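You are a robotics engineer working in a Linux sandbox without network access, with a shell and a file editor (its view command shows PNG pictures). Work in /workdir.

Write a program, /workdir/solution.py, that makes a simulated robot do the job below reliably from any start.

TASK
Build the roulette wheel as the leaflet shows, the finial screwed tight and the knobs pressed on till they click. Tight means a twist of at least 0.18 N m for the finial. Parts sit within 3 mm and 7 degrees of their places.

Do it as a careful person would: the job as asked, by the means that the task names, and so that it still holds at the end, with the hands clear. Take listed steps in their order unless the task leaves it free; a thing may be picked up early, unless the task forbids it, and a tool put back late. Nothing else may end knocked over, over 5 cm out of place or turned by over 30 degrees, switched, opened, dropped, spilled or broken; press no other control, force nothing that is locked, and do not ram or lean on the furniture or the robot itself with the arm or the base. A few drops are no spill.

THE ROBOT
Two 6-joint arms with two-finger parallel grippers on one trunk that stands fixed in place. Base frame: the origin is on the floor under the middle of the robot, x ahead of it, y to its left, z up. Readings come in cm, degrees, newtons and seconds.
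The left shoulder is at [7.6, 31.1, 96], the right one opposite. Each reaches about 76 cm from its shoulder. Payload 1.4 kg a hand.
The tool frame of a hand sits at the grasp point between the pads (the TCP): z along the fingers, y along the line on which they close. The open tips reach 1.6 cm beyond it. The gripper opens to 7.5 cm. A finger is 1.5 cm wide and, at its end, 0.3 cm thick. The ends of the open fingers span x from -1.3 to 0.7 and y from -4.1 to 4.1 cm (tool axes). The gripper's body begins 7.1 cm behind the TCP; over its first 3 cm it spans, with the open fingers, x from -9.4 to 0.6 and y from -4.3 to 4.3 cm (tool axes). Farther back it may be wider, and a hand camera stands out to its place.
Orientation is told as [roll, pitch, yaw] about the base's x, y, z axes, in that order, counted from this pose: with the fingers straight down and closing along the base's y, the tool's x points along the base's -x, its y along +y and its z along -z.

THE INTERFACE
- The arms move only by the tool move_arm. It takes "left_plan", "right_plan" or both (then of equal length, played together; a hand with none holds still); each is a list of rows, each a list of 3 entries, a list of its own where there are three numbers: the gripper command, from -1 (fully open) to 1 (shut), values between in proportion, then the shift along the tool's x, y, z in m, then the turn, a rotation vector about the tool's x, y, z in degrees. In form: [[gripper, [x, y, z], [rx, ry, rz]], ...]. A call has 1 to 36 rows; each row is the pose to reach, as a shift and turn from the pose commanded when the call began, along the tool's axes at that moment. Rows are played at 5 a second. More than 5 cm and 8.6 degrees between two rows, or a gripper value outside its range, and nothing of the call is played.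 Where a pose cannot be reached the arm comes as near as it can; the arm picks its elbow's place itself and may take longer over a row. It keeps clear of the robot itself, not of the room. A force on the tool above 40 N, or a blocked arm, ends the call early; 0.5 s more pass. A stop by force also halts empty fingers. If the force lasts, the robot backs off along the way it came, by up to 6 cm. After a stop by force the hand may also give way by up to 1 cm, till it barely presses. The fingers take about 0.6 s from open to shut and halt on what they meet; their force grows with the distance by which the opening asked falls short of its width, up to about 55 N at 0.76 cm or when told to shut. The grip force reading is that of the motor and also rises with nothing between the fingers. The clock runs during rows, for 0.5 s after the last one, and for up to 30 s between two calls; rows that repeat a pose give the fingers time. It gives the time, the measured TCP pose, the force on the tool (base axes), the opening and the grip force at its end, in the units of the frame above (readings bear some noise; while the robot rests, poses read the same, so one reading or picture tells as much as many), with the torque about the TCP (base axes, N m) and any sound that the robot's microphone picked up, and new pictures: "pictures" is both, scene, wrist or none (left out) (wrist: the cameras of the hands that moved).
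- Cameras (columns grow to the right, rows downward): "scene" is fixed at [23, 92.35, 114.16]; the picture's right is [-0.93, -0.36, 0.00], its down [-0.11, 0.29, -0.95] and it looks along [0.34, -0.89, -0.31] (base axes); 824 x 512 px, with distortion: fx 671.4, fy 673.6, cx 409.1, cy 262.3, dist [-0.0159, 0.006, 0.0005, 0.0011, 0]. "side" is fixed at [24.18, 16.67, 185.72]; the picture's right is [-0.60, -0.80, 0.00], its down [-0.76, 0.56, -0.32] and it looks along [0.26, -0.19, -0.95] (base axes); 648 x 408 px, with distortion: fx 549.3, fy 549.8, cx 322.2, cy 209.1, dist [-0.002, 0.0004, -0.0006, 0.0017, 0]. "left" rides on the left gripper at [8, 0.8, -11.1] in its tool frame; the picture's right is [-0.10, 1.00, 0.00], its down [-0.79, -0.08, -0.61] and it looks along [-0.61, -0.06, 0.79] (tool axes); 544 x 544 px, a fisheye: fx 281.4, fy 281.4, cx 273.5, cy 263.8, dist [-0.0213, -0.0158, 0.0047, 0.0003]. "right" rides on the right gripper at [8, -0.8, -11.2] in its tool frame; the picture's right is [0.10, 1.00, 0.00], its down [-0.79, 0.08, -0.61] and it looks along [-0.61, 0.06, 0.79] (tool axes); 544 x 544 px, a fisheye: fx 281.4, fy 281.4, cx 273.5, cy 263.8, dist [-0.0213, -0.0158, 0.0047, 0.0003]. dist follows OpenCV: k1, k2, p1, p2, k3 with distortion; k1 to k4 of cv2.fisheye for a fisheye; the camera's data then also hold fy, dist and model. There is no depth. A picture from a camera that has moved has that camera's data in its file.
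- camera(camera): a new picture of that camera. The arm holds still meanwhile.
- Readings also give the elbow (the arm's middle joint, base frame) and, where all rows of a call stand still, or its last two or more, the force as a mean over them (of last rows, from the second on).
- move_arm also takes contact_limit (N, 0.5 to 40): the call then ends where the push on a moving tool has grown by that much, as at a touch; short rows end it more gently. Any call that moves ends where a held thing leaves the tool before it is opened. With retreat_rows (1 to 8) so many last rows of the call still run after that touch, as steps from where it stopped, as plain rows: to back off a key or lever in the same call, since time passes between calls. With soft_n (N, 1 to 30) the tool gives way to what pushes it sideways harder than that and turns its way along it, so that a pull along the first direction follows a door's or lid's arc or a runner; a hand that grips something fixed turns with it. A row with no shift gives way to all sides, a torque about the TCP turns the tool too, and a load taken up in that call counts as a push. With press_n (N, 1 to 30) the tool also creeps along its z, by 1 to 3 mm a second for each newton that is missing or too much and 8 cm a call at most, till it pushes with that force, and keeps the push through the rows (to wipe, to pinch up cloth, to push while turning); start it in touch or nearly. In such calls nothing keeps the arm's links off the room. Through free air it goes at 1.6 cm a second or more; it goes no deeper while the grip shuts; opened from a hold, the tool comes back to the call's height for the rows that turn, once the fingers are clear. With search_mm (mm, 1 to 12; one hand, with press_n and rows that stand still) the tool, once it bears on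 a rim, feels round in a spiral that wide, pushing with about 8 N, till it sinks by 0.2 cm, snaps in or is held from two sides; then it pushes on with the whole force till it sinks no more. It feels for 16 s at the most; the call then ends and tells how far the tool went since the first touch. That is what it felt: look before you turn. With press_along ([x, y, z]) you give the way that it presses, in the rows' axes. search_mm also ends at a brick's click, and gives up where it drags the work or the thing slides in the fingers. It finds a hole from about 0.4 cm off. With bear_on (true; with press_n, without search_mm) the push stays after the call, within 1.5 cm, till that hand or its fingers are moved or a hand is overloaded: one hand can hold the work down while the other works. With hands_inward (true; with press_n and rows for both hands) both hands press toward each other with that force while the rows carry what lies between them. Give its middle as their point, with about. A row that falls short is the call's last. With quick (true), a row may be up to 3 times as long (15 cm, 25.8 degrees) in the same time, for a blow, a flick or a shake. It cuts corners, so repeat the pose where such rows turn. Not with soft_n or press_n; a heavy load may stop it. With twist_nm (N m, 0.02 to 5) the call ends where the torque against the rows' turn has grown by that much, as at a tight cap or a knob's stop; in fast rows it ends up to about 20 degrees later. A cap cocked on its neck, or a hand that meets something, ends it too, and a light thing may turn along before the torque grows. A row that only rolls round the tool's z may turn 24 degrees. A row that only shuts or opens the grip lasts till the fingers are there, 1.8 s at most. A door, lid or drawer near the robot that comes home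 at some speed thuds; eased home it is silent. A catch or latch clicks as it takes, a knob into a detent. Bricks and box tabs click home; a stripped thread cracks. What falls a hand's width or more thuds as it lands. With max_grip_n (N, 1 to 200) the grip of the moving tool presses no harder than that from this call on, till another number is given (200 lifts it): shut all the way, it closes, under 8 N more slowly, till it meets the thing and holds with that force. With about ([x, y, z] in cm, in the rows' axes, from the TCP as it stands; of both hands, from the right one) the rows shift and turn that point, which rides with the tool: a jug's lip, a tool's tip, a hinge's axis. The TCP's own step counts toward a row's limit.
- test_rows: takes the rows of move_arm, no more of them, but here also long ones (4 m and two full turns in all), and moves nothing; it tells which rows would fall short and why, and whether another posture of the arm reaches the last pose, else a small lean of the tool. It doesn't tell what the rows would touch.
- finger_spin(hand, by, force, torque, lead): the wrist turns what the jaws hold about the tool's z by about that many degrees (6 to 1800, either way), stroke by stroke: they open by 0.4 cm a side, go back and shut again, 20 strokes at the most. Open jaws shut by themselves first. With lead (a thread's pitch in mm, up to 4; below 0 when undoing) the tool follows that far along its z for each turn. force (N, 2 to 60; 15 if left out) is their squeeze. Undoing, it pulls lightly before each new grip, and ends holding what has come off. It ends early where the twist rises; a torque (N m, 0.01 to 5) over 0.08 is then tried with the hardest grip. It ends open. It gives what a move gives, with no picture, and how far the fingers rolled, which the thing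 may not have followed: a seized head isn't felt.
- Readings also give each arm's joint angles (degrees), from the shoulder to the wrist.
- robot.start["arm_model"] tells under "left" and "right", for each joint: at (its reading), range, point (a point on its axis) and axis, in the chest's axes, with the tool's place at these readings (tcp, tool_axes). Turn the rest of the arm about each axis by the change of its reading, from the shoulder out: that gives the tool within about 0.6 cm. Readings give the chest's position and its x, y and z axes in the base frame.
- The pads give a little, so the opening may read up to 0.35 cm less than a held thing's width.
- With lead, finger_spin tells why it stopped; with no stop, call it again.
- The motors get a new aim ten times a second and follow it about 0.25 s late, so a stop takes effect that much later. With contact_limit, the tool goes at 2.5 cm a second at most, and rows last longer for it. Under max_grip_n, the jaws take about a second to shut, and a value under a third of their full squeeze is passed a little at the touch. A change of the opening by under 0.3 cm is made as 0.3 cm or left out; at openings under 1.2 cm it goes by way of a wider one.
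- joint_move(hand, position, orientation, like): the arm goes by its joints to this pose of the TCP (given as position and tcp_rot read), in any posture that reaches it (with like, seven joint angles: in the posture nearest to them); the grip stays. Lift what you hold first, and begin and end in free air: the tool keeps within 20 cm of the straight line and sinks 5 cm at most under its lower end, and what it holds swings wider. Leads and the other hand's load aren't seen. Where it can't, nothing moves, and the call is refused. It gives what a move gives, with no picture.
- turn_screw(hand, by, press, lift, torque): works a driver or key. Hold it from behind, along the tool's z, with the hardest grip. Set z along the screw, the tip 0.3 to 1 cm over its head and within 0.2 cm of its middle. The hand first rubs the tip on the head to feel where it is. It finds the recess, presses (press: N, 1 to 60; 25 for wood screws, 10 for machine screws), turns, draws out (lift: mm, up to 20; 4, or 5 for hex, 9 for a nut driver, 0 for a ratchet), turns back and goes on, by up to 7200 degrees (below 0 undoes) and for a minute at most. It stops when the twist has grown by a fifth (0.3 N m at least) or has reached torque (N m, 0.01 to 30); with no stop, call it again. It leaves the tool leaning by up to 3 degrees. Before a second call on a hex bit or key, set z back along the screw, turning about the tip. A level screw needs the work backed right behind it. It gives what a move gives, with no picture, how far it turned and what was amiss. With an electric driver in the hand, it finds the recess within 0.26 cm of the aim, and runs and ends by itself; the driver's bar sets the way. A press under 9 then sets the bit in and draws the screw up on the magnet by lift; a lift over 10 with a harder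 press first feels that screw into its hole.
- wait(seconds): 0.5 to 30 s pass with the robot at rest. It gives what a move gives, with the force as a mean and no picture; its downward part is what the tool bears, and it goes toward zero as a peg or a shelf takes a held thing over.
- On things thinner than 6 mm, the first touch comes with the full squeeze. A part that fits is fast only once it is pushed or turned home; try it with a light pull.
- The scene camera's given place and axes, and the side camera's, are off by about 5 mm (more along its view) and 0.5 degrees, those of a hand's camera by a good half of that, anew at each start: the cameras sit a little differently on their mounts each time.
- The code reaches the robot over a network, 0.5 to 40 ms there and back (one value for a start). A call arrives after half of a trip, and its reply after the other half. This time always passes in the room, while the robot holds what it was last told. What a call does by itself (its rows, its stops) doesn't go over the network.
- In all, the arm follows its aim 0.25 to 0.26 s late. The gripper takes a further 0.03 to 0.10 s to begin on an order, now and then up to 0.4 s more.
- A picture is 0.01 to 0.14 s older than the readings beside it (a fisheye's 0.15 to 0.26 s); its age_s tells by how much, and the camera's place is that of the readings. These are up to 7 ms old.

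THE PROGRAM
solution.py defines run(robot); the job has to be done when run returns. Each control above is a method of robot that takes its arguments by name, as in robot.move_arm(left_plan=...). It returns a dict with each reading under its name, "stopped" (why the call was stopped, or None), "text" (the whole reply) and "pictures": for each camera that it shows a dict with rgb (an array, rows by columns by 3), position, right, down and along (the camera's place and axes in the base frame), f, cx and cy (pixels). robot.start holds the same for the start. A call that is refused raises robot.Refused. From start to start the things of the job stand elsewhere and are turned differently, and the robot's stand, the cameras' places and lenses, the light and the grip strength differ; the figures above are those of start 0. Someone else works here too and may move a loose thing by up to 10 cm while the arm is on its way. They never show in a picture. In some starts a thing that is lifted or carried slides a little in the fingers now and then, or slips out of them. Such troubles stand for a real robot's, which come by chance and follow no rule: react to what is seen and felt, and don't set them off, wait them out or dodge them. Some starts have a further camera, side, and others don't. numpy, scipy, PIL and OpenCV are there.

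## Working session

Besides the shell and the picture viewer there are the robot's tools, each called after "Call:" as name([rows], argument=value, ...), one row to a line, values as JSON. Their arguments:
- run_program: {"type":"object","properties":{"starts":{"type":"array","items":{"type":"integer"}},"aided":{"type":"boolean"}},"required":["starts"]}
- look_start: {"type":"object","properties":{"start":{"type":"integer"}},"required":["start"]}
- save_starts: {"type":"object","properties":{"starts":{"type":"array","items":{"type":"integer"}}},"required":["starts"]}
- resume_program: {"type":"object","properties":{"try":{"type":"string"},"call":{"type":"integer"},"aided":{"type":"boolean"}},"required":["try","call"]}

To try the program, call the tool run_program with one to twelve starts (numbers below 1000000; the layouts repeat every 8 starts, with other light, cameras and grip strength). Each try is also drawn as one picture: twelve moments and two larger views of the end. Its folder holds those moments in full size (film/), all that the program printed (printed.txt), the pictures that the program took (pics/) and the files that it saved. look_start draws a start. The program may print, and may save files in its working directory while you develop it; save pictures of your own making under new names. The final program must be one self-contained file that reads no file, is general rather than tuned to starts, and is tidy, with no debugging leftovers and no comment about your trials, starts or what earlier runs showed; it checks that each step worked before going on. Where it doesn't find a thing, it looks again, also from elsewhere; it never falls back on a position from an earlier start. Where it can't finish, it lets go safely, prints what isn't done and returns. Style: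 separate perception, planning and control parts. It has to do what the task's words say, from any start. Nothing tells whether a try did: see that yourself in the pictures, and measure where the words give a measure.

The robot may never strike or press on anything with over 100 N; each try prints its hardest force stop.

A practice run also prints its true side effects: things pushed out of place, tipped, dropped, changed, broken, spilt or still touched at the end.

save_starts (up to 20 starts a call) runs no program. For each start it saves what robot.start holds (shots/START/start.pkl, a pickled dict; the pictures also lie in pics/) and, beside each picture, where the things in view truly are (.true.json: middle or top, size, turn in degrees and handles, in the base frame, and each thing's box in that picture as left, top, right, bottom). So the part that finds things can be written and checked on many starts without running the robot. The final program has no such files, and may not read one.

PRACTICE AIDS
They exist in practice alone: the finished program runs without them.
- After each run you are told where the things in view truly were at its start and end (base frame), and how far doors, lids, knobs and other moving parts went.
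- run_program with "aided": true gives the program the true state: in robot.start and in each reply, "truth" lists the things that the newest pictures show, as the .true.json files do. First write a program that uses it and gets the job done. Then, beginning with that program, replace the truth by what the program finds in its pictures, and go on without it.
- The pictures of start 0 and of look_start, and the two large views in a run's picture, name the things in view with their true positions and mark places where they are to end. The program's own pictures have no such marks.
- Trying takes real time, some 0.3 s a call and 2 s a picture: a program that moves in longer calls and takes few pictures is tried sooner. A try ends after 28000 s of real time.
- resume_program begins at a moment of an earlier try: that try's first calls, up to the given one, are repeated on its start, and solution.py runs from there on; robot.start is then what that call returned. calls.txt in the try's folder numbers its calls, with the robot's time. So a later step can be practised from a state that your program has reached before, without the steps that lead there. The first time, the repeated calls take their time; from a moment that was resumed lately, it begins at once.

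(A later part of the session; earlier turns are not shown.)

```bash
cd /workdir; cat src/50_space* src/52_grasps*
```

```text
# ======================================================================================
# Planning
# ======================================================================================

def arc_between(model, start, end):
    """Poses from start to end round an arm's base; a load that is upright at both ends stays so."""
    base = model.base

    def polar(pose):
        out = pose[:3, 3] - base
        swing = heading(out - pose[:3, :3] @ HAND_OFFSET)
        yaw = swing + wrapped(hand_yaw(pose) - swing)
        return np.array([heading(out), length(out[:2]), out[2], yaw]), rot_z(-yaw) @ pose[:3, :3]

    (first, first_axes), (last, last_axes) = polar(start), polar(end)
    tipping, change = rotation_vector(last_axes @ first_axes.T), last - first
    travel = length([change[0] * max(first[1], last[1]), change[1], change[2]])
    count = 1 + int(max(travel / 1.5, math.hypot(change[3], length(tipping)) / (6 * DEG)))
    poses = []
    for part in np.arange(1, count + 1) / count:
        swing, out, up, yaw = first + part * change
        poses.append(frame(base + out * direction(swing) + up * UP, rot_z(yaw) @ rotation(part * tipping) @ first_axes))
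    return poses


def sweep_between(model, start, end):
    """Poses from start to end with all joints turning evenly."""
    first, last = model.joints(start), model.joints(end)
    if first is None or last is None:
        return line_between(start, end)
    count = 1 + int(np.abs((last - first) / (2, 2, 2, 3, 3, 6)).max() / DEG)
    return [model.hand(joints) for joints in np.linspace(first, last, count + 1)[1:-1]] + [end]


def line_between(start, end, pace=1.0, turn=5 * DEG):
    step = step_between(start, end)
    count = 1 + int(max(length(step[:3]) / pace, length(step[3:]) / turn))
    return [nudged(start, step * k / count) for k in range(1, count)] + [end]


def spiral(centre, first, last):
    """Level poses that go twice round a centre, from one radius to another, and come back to it."""
    radii = np.r_[first / 2, np.linspace(first, last, 26), last / 2, 0, 0]
    return [shifted(centre, radius * direction(k * 28 * DEG)) for k, radius in enumerate(radii)]


def body_balls(model, joints, gap):
    hand = hand_balls(round(gap, 1))
    return np.vstack([np.c_[carry(model.hand(joints), hand[:, :3]), hand[:, 3]], arm_balls(model.base, joints)])


def ball_gap(first, second):
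    return (np.linalg.norm(first[:, None, :3] - second[:, :3], axis=2) - first[:, 3:] - second[:, 3]).min()


class Space:
    """What one arm has to keep clear of: the table, the things, the robot and, on a route, the other arm.

    It may come close to the things that go with the one that it works on, and touch those in without.
    """

    def __init__(self, world, arm, working_on=None, without=(), floor=0.0, margin=0.5):
        self.arm, self.model = arm, arm.model
        self.table = min(world.height, working_on.root.underside) if working_on else world.height
        self.floor = self.table + floor
        self.obstacles = [(thing.kind.shape, thing.pose, -0.08 if working_on and thing.root is working_on.root else margin)
                          for thing in world.things if thing not in without]
        self.other_arm, self.other_shoulder = None, upper_arm_balls(arm.other.model.base, np.zeros(6))

    def joints(self, pose, reserve=0.0):
        """The joint angles for a pose, if they keep a reserve from their limits."""
        joints = self.model.joints(pose)
        if joints is None or (joints < JOINT_LOW + reserve * np.array([1, 1, 3, 1, 1, 1])).any():
            return None
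        return joints if (joints <= JOINT_HIGH - reserve).all() else None

    def rooms(self, pose, gap, grip=None, reserve=0.0):
        """The clearances, with the hand at a pose, from things, from the robot and from the floor that it keeps to."""
        joints = self.joints(pose, reserve)
        if joints is None:
            return np.full(3, -np.inf)
        balls = body_balls(self.model, joints, gap)
        load = carry(pose @ grip.pose, grip.kind.shape.corners) if grip else np.zeros((0, 3))
        centres, radii = np.vstack([balls[:, :3], load]), np.r_[balls[:, 3], np.zeros(len(load))]
        lowest = (centres[:, 2] - radii).min()
        least = min(3.0, lowest - self.table)
        for shape, place, margin in self.obstacles:
            if length(place[:3, 3] - pose[:3, 3]) < shape.extent + 22:
                local = localise(place, centres)
                near = np.linalg.norm(local, axis=1) - radii < shape.extent + least + margin
                if near.any():
                    least = min(least, (shape.distance(local[near]) - radii[near]).min() - margin)
        if self.other_arm is not None:
            least = min(least, ball_gap(balls[balls[:, 3] > 0.3], self.other_arm) - 1)
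        robot = min((PLATE.distance(centres) - radii).min(), plate_gap(tool_pose(self.model.base, joints)) - 0.5)
        if pose[0, 3] < 36:
            shoulders = np.vstack([upper_arm_balls(self.model.base, joints), self.other_shoulder])
            robot = min(robot, ball_gap(balls[:len(hand_balls(OPEN))], shoulders))
        return np.array([least, robot, lowest - self.floor])

    def room(self, pose, gap, grip=None, reserve=0.0):
        return self.rooms(pose, gap, grip, reserve).min()

    def highest(self, pose, rise):
        """A pose raised by as much of a rise as the joints allow, kept off the plate and within the arm's stretch."""
        inward = direction(heading(self.model.base - pose[:3, 3]))
        for height in np.arange(rise, 0.5, -0.25):
            for shift in [*np.outer(np.arange(0, 1.2 * height, 0.2), AHEAD), 0.3 * height * inward]:
                moved = shifted(pose, height * UP + shift)
                joints = self.joints(moved, 1.5 * DEG)
                if joints is not None and plate_gap(tool_pose(self.model.base, joints)) > 0.5 + 0.1 * height:
                    return moved
        return raised(pose, min(rise, 0.5))

    def roomiest(self, pose, gap, grip):
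        """The pose, one short step from a given one, that has the most room and play in the joints."""
        steps = itertools.product((-2.5, 0, 2.5), (-2.5, 0, 2.5), (0, 2), *[(-5 * DEG, 0, 5 * DEG)] * 2, [0])
        return max((nudged(pose, np.array(step)) for step in steps),
                   key=lambda near: sum(np.clip(self.room(near, gap, grip, play * DEG), -9, 3) for play in (0, 3, 6)))

    def route(self, start, end, gap, grip=None):
        """A way that rises, swings over and comes down, high enough to pass over small things."""
        other = self.arm.other
        self.other_arm = body_balls(other.model, other.joints, other.gap)
        reserve = 0.0 if self.joints(start) is not None else -3 * DEG
        ends = [(start, np.nan_to_num(self.rooms(start, gap, grip, reserve), neginf=0)), (end, self.rooms(end, gap, grip))]
        if (ends[1][1] < (-0.6, -0.2, -np.inf)).any():
            raise Trouble("a place cannot be got at")

        def free(path, wanted):
            """Near an end that is itself tight, a way may be about as tight."""
            return all((self.rooms(pose, gap, grip, reserve) >= np.min(
                [[wanted] * 3] + [rooms - 0.25 + 0.25 * apart(pose, tight) for tight, rooms in ends], axis=0)).all()
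                for pose in path[::-1])

        def high(pose):
            return (pose @ grip.pose)[2, 3] > self.floor + 4.4 if grip else pose[2, 3] > self.floor + 8.5

        for wanted, any_height in ((1.5, apart(start, end) < 4), (1.5, True), (0.8, True), (0.3, True)):
            ups, downs = ([next((path for path in self.climbs(pose, rise)
                                 if (any_height or high(path[-1])) and free(path[1:], wanted)), None)
                           for rise in (0, 2, 4, 7, 11, 16)] for pose in (start, end))
            pairs = [(up, down) for up in ups for down in downs if up and down]
            pairs.sort(key=lambda pair: pair[0][-1][2, 3] + pair[1][-1][2, 3])
            for between, (up, down) in itertools.product((arc_between, sweep_between), pairs):
                over = between(self.model, up[-1], down[-1])
                if free(over[::5], wanted) and free(over, wanted):
                    return up[1:] + over + down[-2::-1]
        raise Trouble("there is no free way for the arm")

    def climbs(self, pose, rise):
        """Ways up from a pose: straight, or drawing in or leaning out where the wrist has no more play."""
        if not rise:
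            yield [pose]
            return
        out, first = direction(heading(pose[:3, 3] - self.model.base)), self.highest(pose, min(rise, 2))
        for shift, lean in ((0 * out, 0), (-3 * out, 0), (3 * out, 0), (3 * AHEAD, 0), (0 * out, 10), (-6 * out, 10), (0 * out, 22)):
            top = nudged(pose, np.r_[rise * UP + shift, lean * DEG * np.cross(out, UP)])
            yield [pose] + line_between(pose, first) + line_between(first, top)
# ---- how to hold a part, and by which arm ----------------------------------------------

LEANS = np.array([10, 5, 15, 0, 20, 25, -5, 30, -10, 35, -15, 40, -20, 45, -25, 50, -30, 55]) * DEG
STEEP_LEANS = np.array([60, 65, 70, 74, 77, 80]) * DEG
FALLEN_LEANS = np.array([53, 50, 56, 40, 70, 85, 100, 120, 135, -45, -60, -75, -90, -105, -120]) * DEG
FAIR_COST, KNOB_PUSH = 6.0, 20.0
ALIKE = np.repeat([1.5, 14 * DEG], 3)


def grasp_pose(kind, place, yaw, lean):
    """The hand round a part that stands upright at a place."""
    along = 0.3 * np.clip(lean / (30 * DEG), -1, 1)
    axes = hand_axes(yaw, lean)
    height = kind.tip_height + (FINGER_FRONT - abs(along)) * abs(math.sin(lean))
    return frame(place[:3, 3] + height * UP - axes @ (along, 0, FINGER_TIP), axes)


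def lean_cost(lean):
    return (abs(lean - 10 * DEG) / (20 * DEG)) ** 1.5


@dataclass(eq=False)
class Hold:
    """The pose of a hand in the axes of a part that it grips across some width."""
    pose: np.ndarray
    width: float

    @property
    def opening(self):
        return self.width + 1.4

    def turned(self, angle):
        return Hold(upright((0, 0, 0), angle) @ self.pose, self.width)


@lru_cache(maxsize=None)
def usual_holds(kind):
    """Holds round an upright part; a rotor that is far off is taken from the side, high on its spindle."""
    poses = [grasp_pose(kind, np.eye(4), 0, lean) for lean in LEANS]
    poses += [grasp_pose(kind, frame(2.3 * UP), 0, lean) for lean in STEEP_LEANS if kind is A_ROTOR]
    return [Hold(pose, kind.width) for pose in poses]


@lru_cache(maxsize=None)
def fallen_holds(kind):
    """Holds round the waist of a part that lies on its side; a deflector may also be taken by its ends."""
    ways = [(0, kind.width)] + [(90 * DEG, np.ptp(DEFLECTOR.corners[:, 0]))] * (kind is A_DEFLECTOR)
    holds = []
    for (yaw, width), lean in itertools.product(ways, FALLEN_LEANS):
        depth = np.clip((kind.width / 2 - 0.12 - FINGER_FRONT * abs(math.cos(lean))) / abs(math.sin(lean)), 0.1, 0.5)
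        axes = hand_axes(yaw, lean)
        holds.append(Hold(frame(kind.waist * UP + (depth - FINGER_TIP) * axes[:, 2], axes), width))
    return holds


@dataclass
class Grasp:
    """How an arm holds a part at one place."""
    arm: "Arm"
    thing: Thing
    hold: Hold
    cost: float = np.inf

    @property
    def pose(self):
        return self.thing.pose @ self.hold.pose


class Reach:
    """One arm's best grasp with each hold, at a part that is to be taken or a place that is to get one."""

    def __init__(self, world, arm, thing, margin=0.5, gone=None):
        self.arm, self.thing, self.kind, self.known = arm, thing, thing.kind, {}
        self.space = Space(world, arm, thing, without=[thing, gone], margin=margin)
        self.present, self.failed_poses = thing in world.things, world.failed_poses
        self.seat = not self.present and thing.root is world.bowl

    def __getitem__(self, hold):
        if hold not in self.known:
            grasps = [Grasp(self.arm, self.thing, hold.turned(turn)) for turn in self.turns(hold)]
            for grasp in grasps:
                grasp.cost = self.posture_cost(grasp.pose)
            grasps = sorted((grasp for grasp in grasps if grasp.cost < np.inf), key=lambda grasp: grasp.cost)
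            self.known[hold] = next(filter(self.is_clear, grasps), Grasp(self.arm, self.thing, hold))
        return self.known[hold]

    def turns(self, hold):
        """By how much a hold may be turned about the part's axis."""
        thing = self.thing
        if self.kind is A_DEFLECTOR and (self.present or thing.on or thing.fallen):
            return 0, math.pi
        if thing.fallen and tilt_of(thing.pose) < 170 * DEG:
            yaws = heading(thing.pose[2, :3]) + np.array([0, math.pi])
        elif self.kind is A_CROSS and self.present:
            yaws = np.arange(45, 360, 90) * DEG
        else:
            yaws = heading(localise(thing.pose, 2 * thing.point - self.arm.model.base)) + np.arange(-120, 121, 15) * DEG
        return yaws - hand_yaw(hold.pose)

    def best(self, count=1):
        """The cheapest grasps at an upright part."""
        grasps = []
        for hold in usual_holds(self.kind):
            if len(grasps) < count or lean_cost(hand_lean(hold.pose)) < grasps[count - 1].cost:
                grasps = sorted(grasps + [self[hold]], key=lambda grasp: grasp.cost)
        return [grasp for grasp in grasps[:count] if grasp.cost < np.inf]

    def posture_cost(self, pose):
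        model, point = self.arm.model, self.thing.point
        flattest = -0.4 if self.kind is not A_ROTOR else -0.6 if self.seat else -0.05
        joints = self.space.joints(pose, 3 * DEG) if abs(pose[2, 1]) < 0.4 and pose[2, 2] < flattest else None
        if joints is None:
            return np.inf
        play = np.minimum(joints - JOINT_LOW, JOINT_HIGH - joints) / np.array([10, 10, 35, 8, 15, 15]) / DEG
        cost = lean_cost(hand_lean(pose)) + 0.3 * joints[5] ** 2 + 2 * np.square(np.maximum(0, 1 - play)).sum()
        cost += (max(0, -joints[2] - 30 * DEG) / (20 * DEG)) ** 2
        cost += 3 * behind_plate(model.eye(raised(pose, 3)), point)
        cost += 1.5 * max(0, 1.8 - plate_gap(tool_pose(model.base, joints)))
        cost += 3 * sum(length(step_between(pose, failed) / ALIKE) < 1 for failed in self.failed_poses)
        if self.seat and self.kind is A_KNOB:
            strength = model.strength(pose, point)
            cost += max(0, 28 - strength) / 4 if strength > KNOB_PUSH else np.inf
        return cost

    def is_clear(self, grasp):
        pose, opening = grasp.pose, grasp.hold.opening
        if self.space.room(pose, opening) < 0:
            return False
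        above = raised(pose, self.kind.entry + 1) if self.seat else self.space.highest(pose, 2)
        _, aside, _ = localise(pose, above[:3, 3])
        return (above[2, 3] > pose[2, 3] + 1.3 and abs(aside) < 0.35 + 2 * abs(pose[2, 1])
                and self.space.room(above, opening, reserve=2 * DEG) >= 0)


@dataclass
class Carry:
    take: Grasp = None
    put: Grasp = None
    cost: float = np.inf


def cheapest(options, default=Carry()):
    return min((option for option in options if option.cost < np.inf), key=lambda option: option.cost, default=default)


def direct_carry(source, target, holds):
    best = Carry()
    for hold in holds:
        least = 0 if source.thing.fallen else 2 * lean_cost(hand_lean(hold.pose))
        if least < best.cost and source[hold].cost < best.cost:
            best = cheapest([best, Carry(source[hold], target[hold], source[hold].cost + target[hold].cost)])
    return best


def bare_places(world, part, arms, near, count, room_wanted=5.0):
    """Places on the bare table where a part can stand for a while, well within the reach of some arms."""
    table, kind, radius = world.table, part.kind, part.kind.shape.corners[:, :2].max() + 1.5
    bare = table.top & (table.bare | table.under(BOWL, world.bowl.pose, 2) | table.under(kind.shape, part.pose, 3))
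    free = cv2.distanceTransform(bare.astype(np.uint8), cv2.DIST_L2, 3) * table.PACE
    points = table.points[::8, ::8][free[::8, ::8] > radius]
    room = np.min([thing.kind.shape.distance(localise(thing.pose, points + 0.5 * UP))
                   for thing in world.things if thing is not part], axis=0)
    room = np.minimum(room, points[:, 0] - 20) - radius
    points, room = points[room > 0.5], room[room > 0.5]
    costs = sum(np.square(np.linalg.norm(points - arm.model.base, axis=1) - 47) for arm in arms) / 40
    costs += np.linalg.norm(points - near, axis=1) / 20 + np.maximum(0, room_wanted - room)
    chosen = []
    for point in points[np.argsort(costs)]:
        if len(chosen) < count and all(length(point - other) > 5 for other in chosen):
            chosen.append(point)
    return [Thing(kind, upright(point)) for point in chosen]


def staged_carry(world, source, target):
    """The first leg of a carry by way of the table, where the part is gripped anew or changes hands."""
    takes, arms, best = source.best(4), (source.arm, target.arm), Carry()
    for place in bare_places(world, source.thing, arms, target.thing.point, 5):
        there, again = (Reach(world, arm, place, gone=source.thing) for arm in arms)
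        first = cheapest(Carry(take, there[take.hold], take.cost + 0.3 * there[take.hold].cost) for take in takes)
        onward = direct_carry(target, again, usual_holds(source.kind)).cost if first.take else np.inf
        best = cheapest([best, Carry(first.take, first.put, first.cost + onward + 2.5)])
    return best


def plan_carry(world, arms, kind, margin):
    """How to bring a loose, upright part of a kind to a seat, or at least nearer to one."""
    sources = [Reach(world, arm, part, margin) for arm in arms for part in world.loose(kind) if not part.fallen]
    targets = [Reach(world, arm, seat, margin) for arm in arms for seat in world.open_seats(kind)]
    sources, targets = ([reach for reach in group if reach.best()] for group in (sources, targets))
    each = [cheapest(direct_carry(source, target, usual_holds(kind)) for source in sources if source.arm is target.arm)
            for target in targets]
    fair = [item for item in each if item.cost < FAIR_COST]
    if fair:
        return max(fair, key=lambda item: item.put.cost) if kind is A_DEFLECTOR else cheapest(fair)
    if not sources or not targets or any(source.thing.on for source in sources):
        return cheapest(each)
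    source, target = (min(group, key=lambda reach: reach.best()[0].cost) for group in (sources, targets))
    return cheapest(each + [staged_carry(world, source, target)])


def plan_righting(world, arms, part):
    """How to stand a fallen part up in the tray or on the table, or else lay it down where that can be done."""
    kind, in_two = part.kind, []
    holds = fallen_holds(kind) if tilt_of(part.pose) > 40 * DEG else usual_holds(kind)
    sources = [Reach(world, arm, part, -0.05) for arm in arms]
    sources = [source for source in sources if any(source[hold].cost < np.inf for hold in holds)]
    holes = [(source, Reach(world, source.arm, hole, 0.2)) for source in sources for hole in world.empty_holes()
             if kind is A_DEFLECTOR]
    pairs = [(source, Reach(world, source.arm, place, gone=part)) for source in sources
             for place in bare_places(world, part, [source.arm], part.point, 8, 9.0)]
    for group in (holes, pairs):
        at_once = cheapest(direct_carry(source, standing, holds) for source, standing in group)
        if at_once.cost < 3 * FAIR_COST:
            return at_once
    for (source, standing), fall, yaw in itertools.product(pairs, kind.falls[:1], np.arange(0, 360, 30) * DEG):
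        lying = Reach(world, source.arm, Thing(kind, kind.resting(standing.thing.point, rot_z(yaw) @ fall)), gone=part)
        second = direct_carry(lying, standing, fallen_holds(kind))
        if second.cost < 3 * FAIR_COST:
            first = direct_carry(source, lying, holds)
            in_two.append(Carry(first.take, first.put, first.cost + 2 * second.cost))
    return cheapest(in_two, at_once)


def plan_put(world, arm, places):
    """Where an arm can put the part that it holds: the best of some places, or None."""
    hold = Hold(inverse(arm.grip.pose), arm.grip.width)
    return cheapest((Reach(world, arm, place, 0.2)[hold] for place in places), None)
```

```bash
cd /workdir; cat src/53_wheel* src/55_views* src/60_arm*
```

```text
# ---- moving the bowl -------------------------------------------------------------------

RIM_OPENING, WORKING_REACH, HELPING_REACH, CLEAR_OF_PLATE = 4.5, 52.5, 69.0, 25.5


def rim_pose(bowl, bearing, way):
    """The hand astride the bowl's rim at a bearing, facing one way or the other along it."""
    axes = rotation(19 * DEG * np.cross(UP, direction(bearing))) @ hand_axes(bearing + way * 90 * DEG)
    return frame(bowl[:3, 3] + 14.1 * direction(bearing) + 4.4 * UP - axes @ (0, 0, FINGER_TIP), axes)


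@dataclass
class Shift:
    """An arm takes the rim at a bearing and brings the bowl to a goal."""
    arm: "Arm"
    bearing: float
    way: int
    goal: np.ndarray


def slots_awkwardness(arm, seats):
    """For a pose of the bowl: how many of some slots would be too far or too near for an arm, and by how much."""
    def awkwardness(bowl):
        total = 0.0
        for seat in seats:
            pose = bowl @ seat.place
            out = min(length((pose[:3, 3] - hand_axes(yaw_of(pose) + turn, 22 * DEG) @ HAND_OFFSET - arm.model.base)[:2])
                      for turn in (0, math.pi))
            excess = max(0, out - 47, CLEAR_OF_PLATE - pose[0, 3])
            total += min(excess, 1) + 0.1 * excess
        return total
    return awkwardness


def middle_awkwardness(worker):
    """For a pose of the bowl: how much too far its middle would be for a working arm and for its helper."""
    def awkwardness(bowl):
        near, far = (length((bowl[:3, 3] - arm.model.base)[:2]) for arm in (worker, worker.other))
        return max(0, near - WORKING_REACH + 3) + 0.7 * max(0, far - HELPING_REACH + 6)
    return awkwardness


def crowding(part, worker):
    """For a pose of the bowl: how much too near it would be to a part, or too far for the arms."""
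    return lambda bowl: max(0, 25 - apart(part.pose, bowl)) + 0.5 * middle_awkwardness(worker)(bowl)


def middle_is_handy(world, arms):
    near, far = sorted(length((world.bowl.point - arm.model.base)[:2]) for arm in arms)
    return near < WORKING_REACH and far < HELPING_REACH


def bowl_places(world):
    """Where the bowl can be slid to in a straight line, staying on the table and clear of all else."""
    steps = np.array([(x, y, 0) for x in np.arange(-12, 12.1, 1) for y in np.arange(-12, 12.1, 1) if x * x + y * y < 150])
    ways = world.bowl.point + steps[:, None] * np.array([0, 0.35, 0.7, 1])[:, None]
    others = [thing for thing in world.things if thing.root is not world.bowl]
    rooms = [thing.kind.shape.distance(localise(thing.pose, ways + 0.5 * UP)) - 15.2 - (3 if thing.kind.width else 2)
             for thing in others] + [ways[..., 0] - 32.5]
    clear = np.all([room >= np.minimum(0, room[:, :1] - 0.1) for room in rooms], axis=(0, 2))
    ring = ring_edge(14.0, 0, 4)[:, :3]
    return ways[clear & (world.table.carries(ways[:, -1:] + ring).all(axis=1) | ~steps.any(axis=1)), -1]


def plan_shift(world, arms, awkwardness, turns):
    """One stroke on the rim that makes the bowl's pose as little awkward as can be; None if none helps."""
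    start = world.bowl.pose
    goals = [(awkwardness(goal) + 0.08 * apart(goal, start) + 0.1 * abs(turn), goal)
             for place in bowl_places(world) for turn in turns for goal in [upright(place, yaw_of(start) + turn)]]
    goals = sorted((item for item in goals if item[0] < awkwardness(start) - 0.3), key=lambda item: item[0])
    holds = []
    for arm in arms:
        before, during = (Space(world, arm, world.bowl, without) for without in ([world.bowl], world.wheel))
        for bearing, way in itertools.product(np.arange(0, 360, 7.5) * DEG, (-1, 1)):
            pose = rim_pose(start, bearing, way)
            if min(before.room(raised(pose, rise), RIM_OPENING, reserve=4 * DEG) for rise in (0, 3)) > 0.15:
                holds.append((during, bearing, way, inverse(start) @ pose))
    for _, goal in goals[:600]:
        found = []
        for space, bearing, way, hold in holds:
            if joints_for(space.model.base, goal @ hold) is not None:
                path = [pose @ hold for pose in line_between(start, goal, 4, 20 * DEG)][::-1] + [raised(goal @ hold, 3)]
                if all(space.room(pose, RIM_OPENING, reserve=4 * DEG) > 0.8 for pose in path):
                    joints = np.array([space.joints(pose) for pose in (path[0], start @ hold)])
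                    found.append((np.minimum(joints - JOINT_LOW, JOINT_HIGH - joints).min(), Shift(space.arm, bearing, way, goal)))
        if found:
            return max(found, key=lambda item: item[0])[1]
    return None


# ---- turning the finial ----------------------------------------------------------------

BRAKE_RADIUS = 7.3


@dataclass
class Stroke:
    """A clockwise turn of a hand round the finial, from the yaw first down to last."""
    arm: "Arm"
    lean: float
    first: float
    last: float

    @property
    def span(self):
        return self.first - self.last


def free_yaws(world, arm, finial, lean):
    """The longest run of yaws, from high to low, at which an arm can hold the finial."""
    space, runs = Space(world, arm, finial, without=[finial]), [[]]
    for yaw in heading(finial.point - arm.model.base) + np.arange(100, -101, -10) * DEG:
        pose = grasp_pose(A_FINIAL, finial.pose, yaw, lean)
        if space.room(pose, A_FINIAL.opening, reserve=4 * DEG) > 0.1 and space.joints(raised(pose, 2.5), 2 * DEG) is not None:
            runs[-1].append(yaw)
        else:
            runs.append([])
    return max(runs, key=len)


def plan_stroke(world, arms, finial, wanted):
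    """The stroke that comes nearest to a wanted span, with the hand as upright as may be."""
    found = []
    for arm, lean in itertools.product(arms, LEANS[:8]):
        yaws = free_yaws(world, arm, finial, lean)
        if len(yaws) > 2:
            span, middle = min(wanted, yaws[0] - yaws[-1]), (yaws[0] + yaws[-1]) / 2
            far = length((finial.point - arm.model.base)[:2])
            found.append((span / wanted - 0.25 * lean_cost(lean) - 0.01 * far,
                          Stroke(arm, lean, middle + span / 2, middle - span / 2)))
    if not found:
        raise Trouble("no arm can turn the finial")
    return max(found, key=lambda item: item[0])[1]


def plan_spin(world, arms):
    """How far to spin the rotor clockwise so that an empty pin faces the nearer arm; 0 if there is no need."""
    arm = min(arms, key=lambda arm: length(world.bowl.point - arm.model.base))
    seats = world.open_seats(A_KNOB)
    if any(grasp.cost < 2 for seat in seats for grasp in Reach(world, arm, seat).best()):
        return 0.0
    facing = heading(arm.model.base - world.bowl.point)
    angle = min((heading(seat.point - world.bowl.point) - facing + 25 * DEG) % (2 * math.pi) for seat in seats) - 25 * DEG
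    return angle if angle > 25 * DEG else 0.0


def rotor_tipped(rotor, toward, angle=ROTOR_PLAY):
    """How the rotor and all on it move when it is pressed down at a point off its middle."""
    out = direction(heading(toward - rotor.point))
    pivot = rotor.point + ROTOR_PIVOT * out
    return frame(pivot, rotation(angle * np.cross(UP, out))) @ frame(-pivot)


@dataclass
class Brake:
    """The helper's shut finger tips on a point of the rotor's rim, and the stroke that clears them."""
    pose: np.ndarray
    point: np.ndarray
    strength: float
    stroke: Stroke


def plan_brakes(world, stroke, finial):
    """Ways for the other hand to hold the rotor still while the finial is tightened, the best first."""
    worker, helper, rotor, span = stroke.arm, stroke.arm.other, finial.on, 5
    space, sunk = Space(world, helper, rotor), Space(world, helper, rotor, without=[rotor])
    yaws = free_yaws(world, worker, finial, stroke.lean)
    span = min(span, len(yaws) - 1)
    sweep = [body_balls(worker.model, worker.model.joints(grasp_pose(A_FINIAL, finial.pose, yaw, stroke.lean)), OPEN)
             for yaw in yaws]
    tips = np.array([(x, y, FINGER_TIP) for x in (finger_slant(FINGER_TIP), FINGER_FRONT) for y in (-0.33, 0.33)])
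    found = []
    for swing, roll, lean in itertools.product((0, -25, 25, -50, 50), (-90, -45, 0, 45, 90), range(5, 46, 5)):
        out = direction(heading(helper.model.base - rotor.point) + swing * DEG)
        point = rotor.point + BRAKE_RADIUS * out + 1.4 * UP
        axes = hand_axes(heading(point - helper.model.base), lean * DEG) @ rot_z(roll * DEG)
        pose = frame(point - axes @ tips[np.argsort(tips @ axes[2])[:2]].mean(axis=0), axes)
        if min(space.room(raised(pose, rise), 0, reserve=3.5 * DEG) for rise in (0.7, 3)) > 0.4 and \
                sunk.room(shifted(pose, 0.6 * out - 0.7 * UP), 0) > 0.2:
            balls = body_balls(helper.model, helper.model.joints(pose), OPEN)
            gaps = [ball_gap(balls, other) for other in sweep]
            gap, first = max((min(min(gaps[k:k + span + 1]), 4) - 0.01 * abs(2 * k + span + 1 - len(yaws)), k)
                             for k in range(len(yaws) - span))
            if gap > 0.8:
                strength = helper.model.strength(pose, point)
                found.append((min(strength, 14) + 0.8 * gap - 0.02 * lean,
                              Brake(pose, point, strength, Stroke(worker, stroke.lean, yaws[first], yaws[first + span]))))
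    return [brake for _, brake in sorted(found, key=lambda item: -item[0])]
# ---- where to look from ----------------------------------------------------------------

def polar_pose(base, swing, reach, height, yaw=0.0, lean=0.0):
    """A hand pose by its bearing and distance from an arm's base; yaw counts from that bearing."""
    return frame(base + reach * direction(swing) + height * UP, hand_axes(swing + yaw, lean))


def parking_pose(base, lean):
    return polar_pose(base, np.sign(base[1]) * 40 * DEG, 27 + max(0, 30 * lean), 3, 0, lean)


def survey_poses(base, attempt):
    """High poses from which one hand's camera sees its half of the table; other ones at each attempt."""
    inward, aside = -np.sign(base[1]), (0, 12, -12)[attempt % 3]
    return [polar_pose(base, inward * (swing + aside) * DEG, reach, height, inward * (yaw - 2 * aside) * DEG, lean * DEG)
            for swing, reach, height, yaw, lean in
            ((-40, 32, 2, 0, 3), (-5, 42, 4, 0, 15), (0, 25, 0, 0, 0), (38, 42, 2, -10, 12), (48, 32, 0, -45, 0))]


def calibration_poses(space, bowl, count):
    """Postures, as unlike each other as can be, from which the camera sees much of the bowl."""
    base, random = space.model.base, np.random.default_rng(0)
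    ring = carry(bowl, [slot[:3, 3] for slot in SLOTS])
    far = length((bowl[:3, 3] - base)[:2])
    view, found = View(space.model.lens, None), []
    for _ in range(1500):
        pose = polar_pose(base, heading(bowl[:3, 3] - base) + random.uniform(-0.8, 0.8), random.uniform(20, min(far + 6, 60)),
                          bowl[2, 3] - base[2] + random.uniform(16, 25), random.uniform(-1.2, 1.2), random.uniform(-0.2, 0.8))
        view.pose, view.blockers = pose @ space.model.mount, [(fingers(OPEN), pose, 0), PLATE_IN_SIGHT]
        distance = length(view.eye - bowl[:3, 3])
        if distance < 46 and view.eye[2] - bowl[2, 3] > 0.55 * distance and view.shows(ring).sum() >= 6:
            if space.room(pose, OPEN, reserve=8 * DEG) > 2.5:
                found.append((distance, pose))
    found = [pose for _, pose in sorted(found, key=lambda item: item[0])[:max(20, len(found) // 2)]]
    joints = np.array([space.model.joints(pose) for pose in found]).reshape(-1, 6) * (1, 1.5, 1.5, 1, 1.3, 0.6)
    chosen = [0] if found else []
    while 0 < len(chosen) < min(count, len(found)):
        chosen.append(np.linalg.norm(joints[:, None] - joints[chosen], axis=2).min(axis=1).argmax())
    return sorted((found[k] for k in chosen), key=hand_yaw)


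def close_poses(space, thing, count):
    """Poses from which the camera sees a thing from nearby, from unlike directions."""
    random, view, found = np.random.default_rng(0), View(space.model.lens, None), []
    corners = carry(thing.pose, thing.kind.shape.corners)
    for _ in range(1500):
        yaw = heading(thing.point - space.model.base) + random.uniform(-1.9, 1.9)
        place = thing.point + random.uniform((-7, -7, 3), (7, 7, 8)) + thing.kind.height * UP
        pose = frame(place, hand_axes(yaw, random.uniform(-0.4, 0.9)))
        view.pose, view.blockers = pose @ space.model.mount, [(fingers(OPEN), pose, 0.5), PLATE_IN_SIGHT]
        if len(found) < 60 and space.joints(pose, 4 * DEG) is not None and view.shows(corners).mean() > 0.95:
            if space.room(pose, OPEN) > 1.2 and not behind_plate(view.eye, thing.point - AHEAD):
                found.append((view.eye - thing.point, pose))
    found = sorted(found, key=lambda item: length(item[0]))[:30]
    sights, chosen = unit(np.array([sight for sight, _ in found]).reshape(-1, 3)), [0] if found else []
    while 0 < len(chosen) < min(count, len(found)):
        chosen.append(np.linalg.norm(sights[:, None] - sights[chosen], axis=2).min(axis=1).argmax())
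    return [found[k][1] for k in chosen]
# ======================================================================================
# Control
# ======================================================================================

SHAKE = np.array([0.6, 1.7, -1.5, 0.9, 0.6, 0.5]) * DEG
SCATTER = np.array([0.25, 0.25, 0.6, 1 * DEG, 1 * DEG, 1 * DEG])


def reading_of(reply, side):
    turn = Rotation.from_euler("xyz", reply[side + "_tcp_rot"], degrees=True).as_matrix()
    return frame(reply[side + "_position"], turn @ HAND_DOWN)


def camera_of(picture):
    left, _, right = np.linalg.svd(np.array([picture["right"], picture["down"], picture["along"]], float).T)
    return frame(picture["position"], left @ right)


def quiver(aims, first, last):
    """Adds to rows of joint angles a to-and-fro whose strength runs from first to last."""
    strengths = np.linspace(first, last, len(aims))
    return [aim + SHAKE * strength * (-1) ** k for k, (aim, strength) in enumerate(zip(aims, strengths))]


def off_plate(reading):
    """An aim, moved ahead or up just so far that the robot does not hold the hand back from its plate."""
    moves = (shifted(reading, step * way) for step in np.arange(0, 3, 0.1) for way in (AHEAD, UP))
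    return next((moved for moved in moves if plate_gap(moved) > 0.3), reading)


class Link:
    """The robot, its newest readings, and the sounds that it has picked up."""

    def __init__(self, robot):
        self.robot, self.reply, self.sounds = robot, robot.start, ""

    def move(self, side, rows):
        try:
            self.reply = self.robot.move_arm(**{side + "_plan": rows})
        except self.robot.Refused as refusal:
            raise Trouble(f"the robot refused a move: {refusal}") from None
        self.sounds += f"{self.reply.get('heard') or ''}"
        return self.reply["stopped"] or ("out of reach" if "out of reach" in self.reply["text"] else None)

    def picture(self, side):
        return self.robot.camera(camera=side)["pictures"][side]


class Arm:
    """Moves one hand to true poses. Friction in the joints is shaken out by a fading quiver."""

    def __init__(self, link, side):
        self.link, self.side, self.other = link, side, None
        self.aim = reading_of(link.reply, side)
        base = np.array(link.reply["chest position"], float) + (6, 30 if side == "left" else -30, 0)
        picture = link.reply["pictures"][side]
        self.model = ArmModel(base, inverse(self.aim) @ camera_of(picture), picture)
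        self.opening, self.grip, self.parked = OPEN, None, False
        self.lag = np.zeros(6)

    @property
    def joints(self):
        return joints_for(self.model.base, reading_of(self.link.reply, self.side), stretch=True)

    @property
    def aimed_joints(self):
        return joints_for(self.model.base, self.aim, stretch=True)

    @property
    def hand(self):
        return self.model.hand(self.joints)

    @property
    def gap(self):
        return self.link.reply[self.side + "_finger_gap"]

    @property
    def twist(self):
        """The torque that resists a clockwise turn about the vertical."""
        return self.link.reply[self.side + "_ft_torque"][2]

    def aim_for(self, pose, force=0 * UP, point=None):
        """The joint angles to aim at for the hand to be at a pose, bearing its load and pushing on a point."""
        joints = self.model.joints(nudged(pose, self.lag))
        joints = self.model.joints(pose) if joints is None else joints
        if joints is None:
            raise Trouble("a place is out of reach")
        push = self.model.strain(joints, force, pose[:3, 3] if point is None else point) if force.any() else 0
        return joints + self.burden(joints) + push

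    def burden(self, joints):
        """The give of the joints under what the hand holds."""
        if not self.grip:
            return 0
        return self.model.strain(joints, self.grip.kind.weight * UP, (self.model.hand(joints) @ self.grip.pose)[:3, 3])

    def play(self, aims):
        """Plays rows of joint angles."""
        poses, self.parked = [self.aim], False
        for joints in aims:
            poses += line_between(poses[-1], off_plate(tool_pose(self.model.base, joints)), 4.9, 8.4 * DEG)
        for first in range(1, len(poses), 36):
            batch = poses[first:first + 36]
            steps = [inverse(self.aim) @ pose for pose in batch]
            stop = self.link.move(self.side, [[1 - 2 * self.opening / OPEN, (step[:3, 3] / 100).tolist(),
                                               (rotation_vector(step[:3, :3]) / DEG).tolist()] for step in steps])
            self.aim = reading_of(self.link.reply, self.side) if stop else batch[-1]
            if self.grip and (self.gap < 0.25 or "left the tool" in (stop or "")):
                part, self.grip = Thing(self.grip.kind, self.hand @ self.grip.pose), None
                raise Missing(part, "slipped out of the fingers")
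            if stop:
                raise Trouble(f"the {self.side} arm was stopped: {stop}")

    def follow(self, path, speed):
        """Runs along a dense path at so many cm a row, starting and ending gently."""
        self.play(self.paced(path, speed) + [self.aim_for(path[-1])])

    def paced(self, path, speed):
        aims = np.array([self.aimed_joints] + [self.aim_for(pose) for pose in path])
        steps = [step_between(a, b) for a, b in zip([self.hand] + path, path)]
        rows = np.cumsum([0] + [max(length(step[:3]) / speed, length(step[3:]) / (7.5 * DEG), 1e-6) for step in steps])
        count = math.ceil(rows[-1]) + 1
        paces = np.minimum(1, 0.5 * np.minimum(np.arange(1, count + 1), np.arange(count, 0, -1)))
        times = np.cumsum(paces) / paces.sum() * rows[-1]
        return list(np.array([np.interp(times, rows, column) for column in aims.T]).T)

    def settle(self, pose, level=0.15, height=0.15):
        """Brings the hand, in free air, to a nearby pose within some limits, and learns how it trails its aim."""
        for _ in range(6):
            self.play(self.paced(line_between(self.hand, pose), 1.5) + quiver([self.aim_for(pose)] * 10, 1.0, 0.0))
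            miss = step_between(self.hand, pose)
            note("settle", self.side, self.grip and self.grip.kind.name, self.joints[2] / DEG, miss[:3], self.lag[:3], quiet=True)
            self.lag = np.clip(self.lag + miss - 0.7 * np.clip(miss, -SCATTER, SCATTER), -3 * SCATTER, 3 * SCATTER)
            if length(miss[:2]) < level and abs(miss[2]) < height:
                break

    def feel(self, path, push, point):
        """Goes along a path with a quiver, pushing down on a point with a force that grows to push."""
        forces = np.minimum(np.arange(1, len(path) + 1) / 4, 1) * push
        aims = [self.aim_for(pose, -force * UP, point) for pose, force in zip(path, forces)]
        self.play(quiver(aims, 0.8, 0.6) + quiver(aims[-1:] * 5, 0.5, 0.0))

    def press(self, pose, force, point):
        """Stays at a pose while pushing on a point with a force."""
        aim = self.aim_for(pose, force, point)
        self.play(list(np.linspace(self.aimed_joints, aim, 4))[1:] + quiver([aim] * 4, 0.4, 0.0))

    def relax(self):
        """Stops pushing on anything."""
        self.play(list(np.linspace(self.aimed_joints, self.joints + self.burden(self.joints), 4))[1:])

        self.opening = opening
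        self.play([self.aimed_joints] * 2)

    def shoot(self):
        load = (self.grip.kind.shape, self.grip.pose) if self.grip else None
        return Shot(self.model, self.link.picture(self.side), self.joints, self.gap, load)
```

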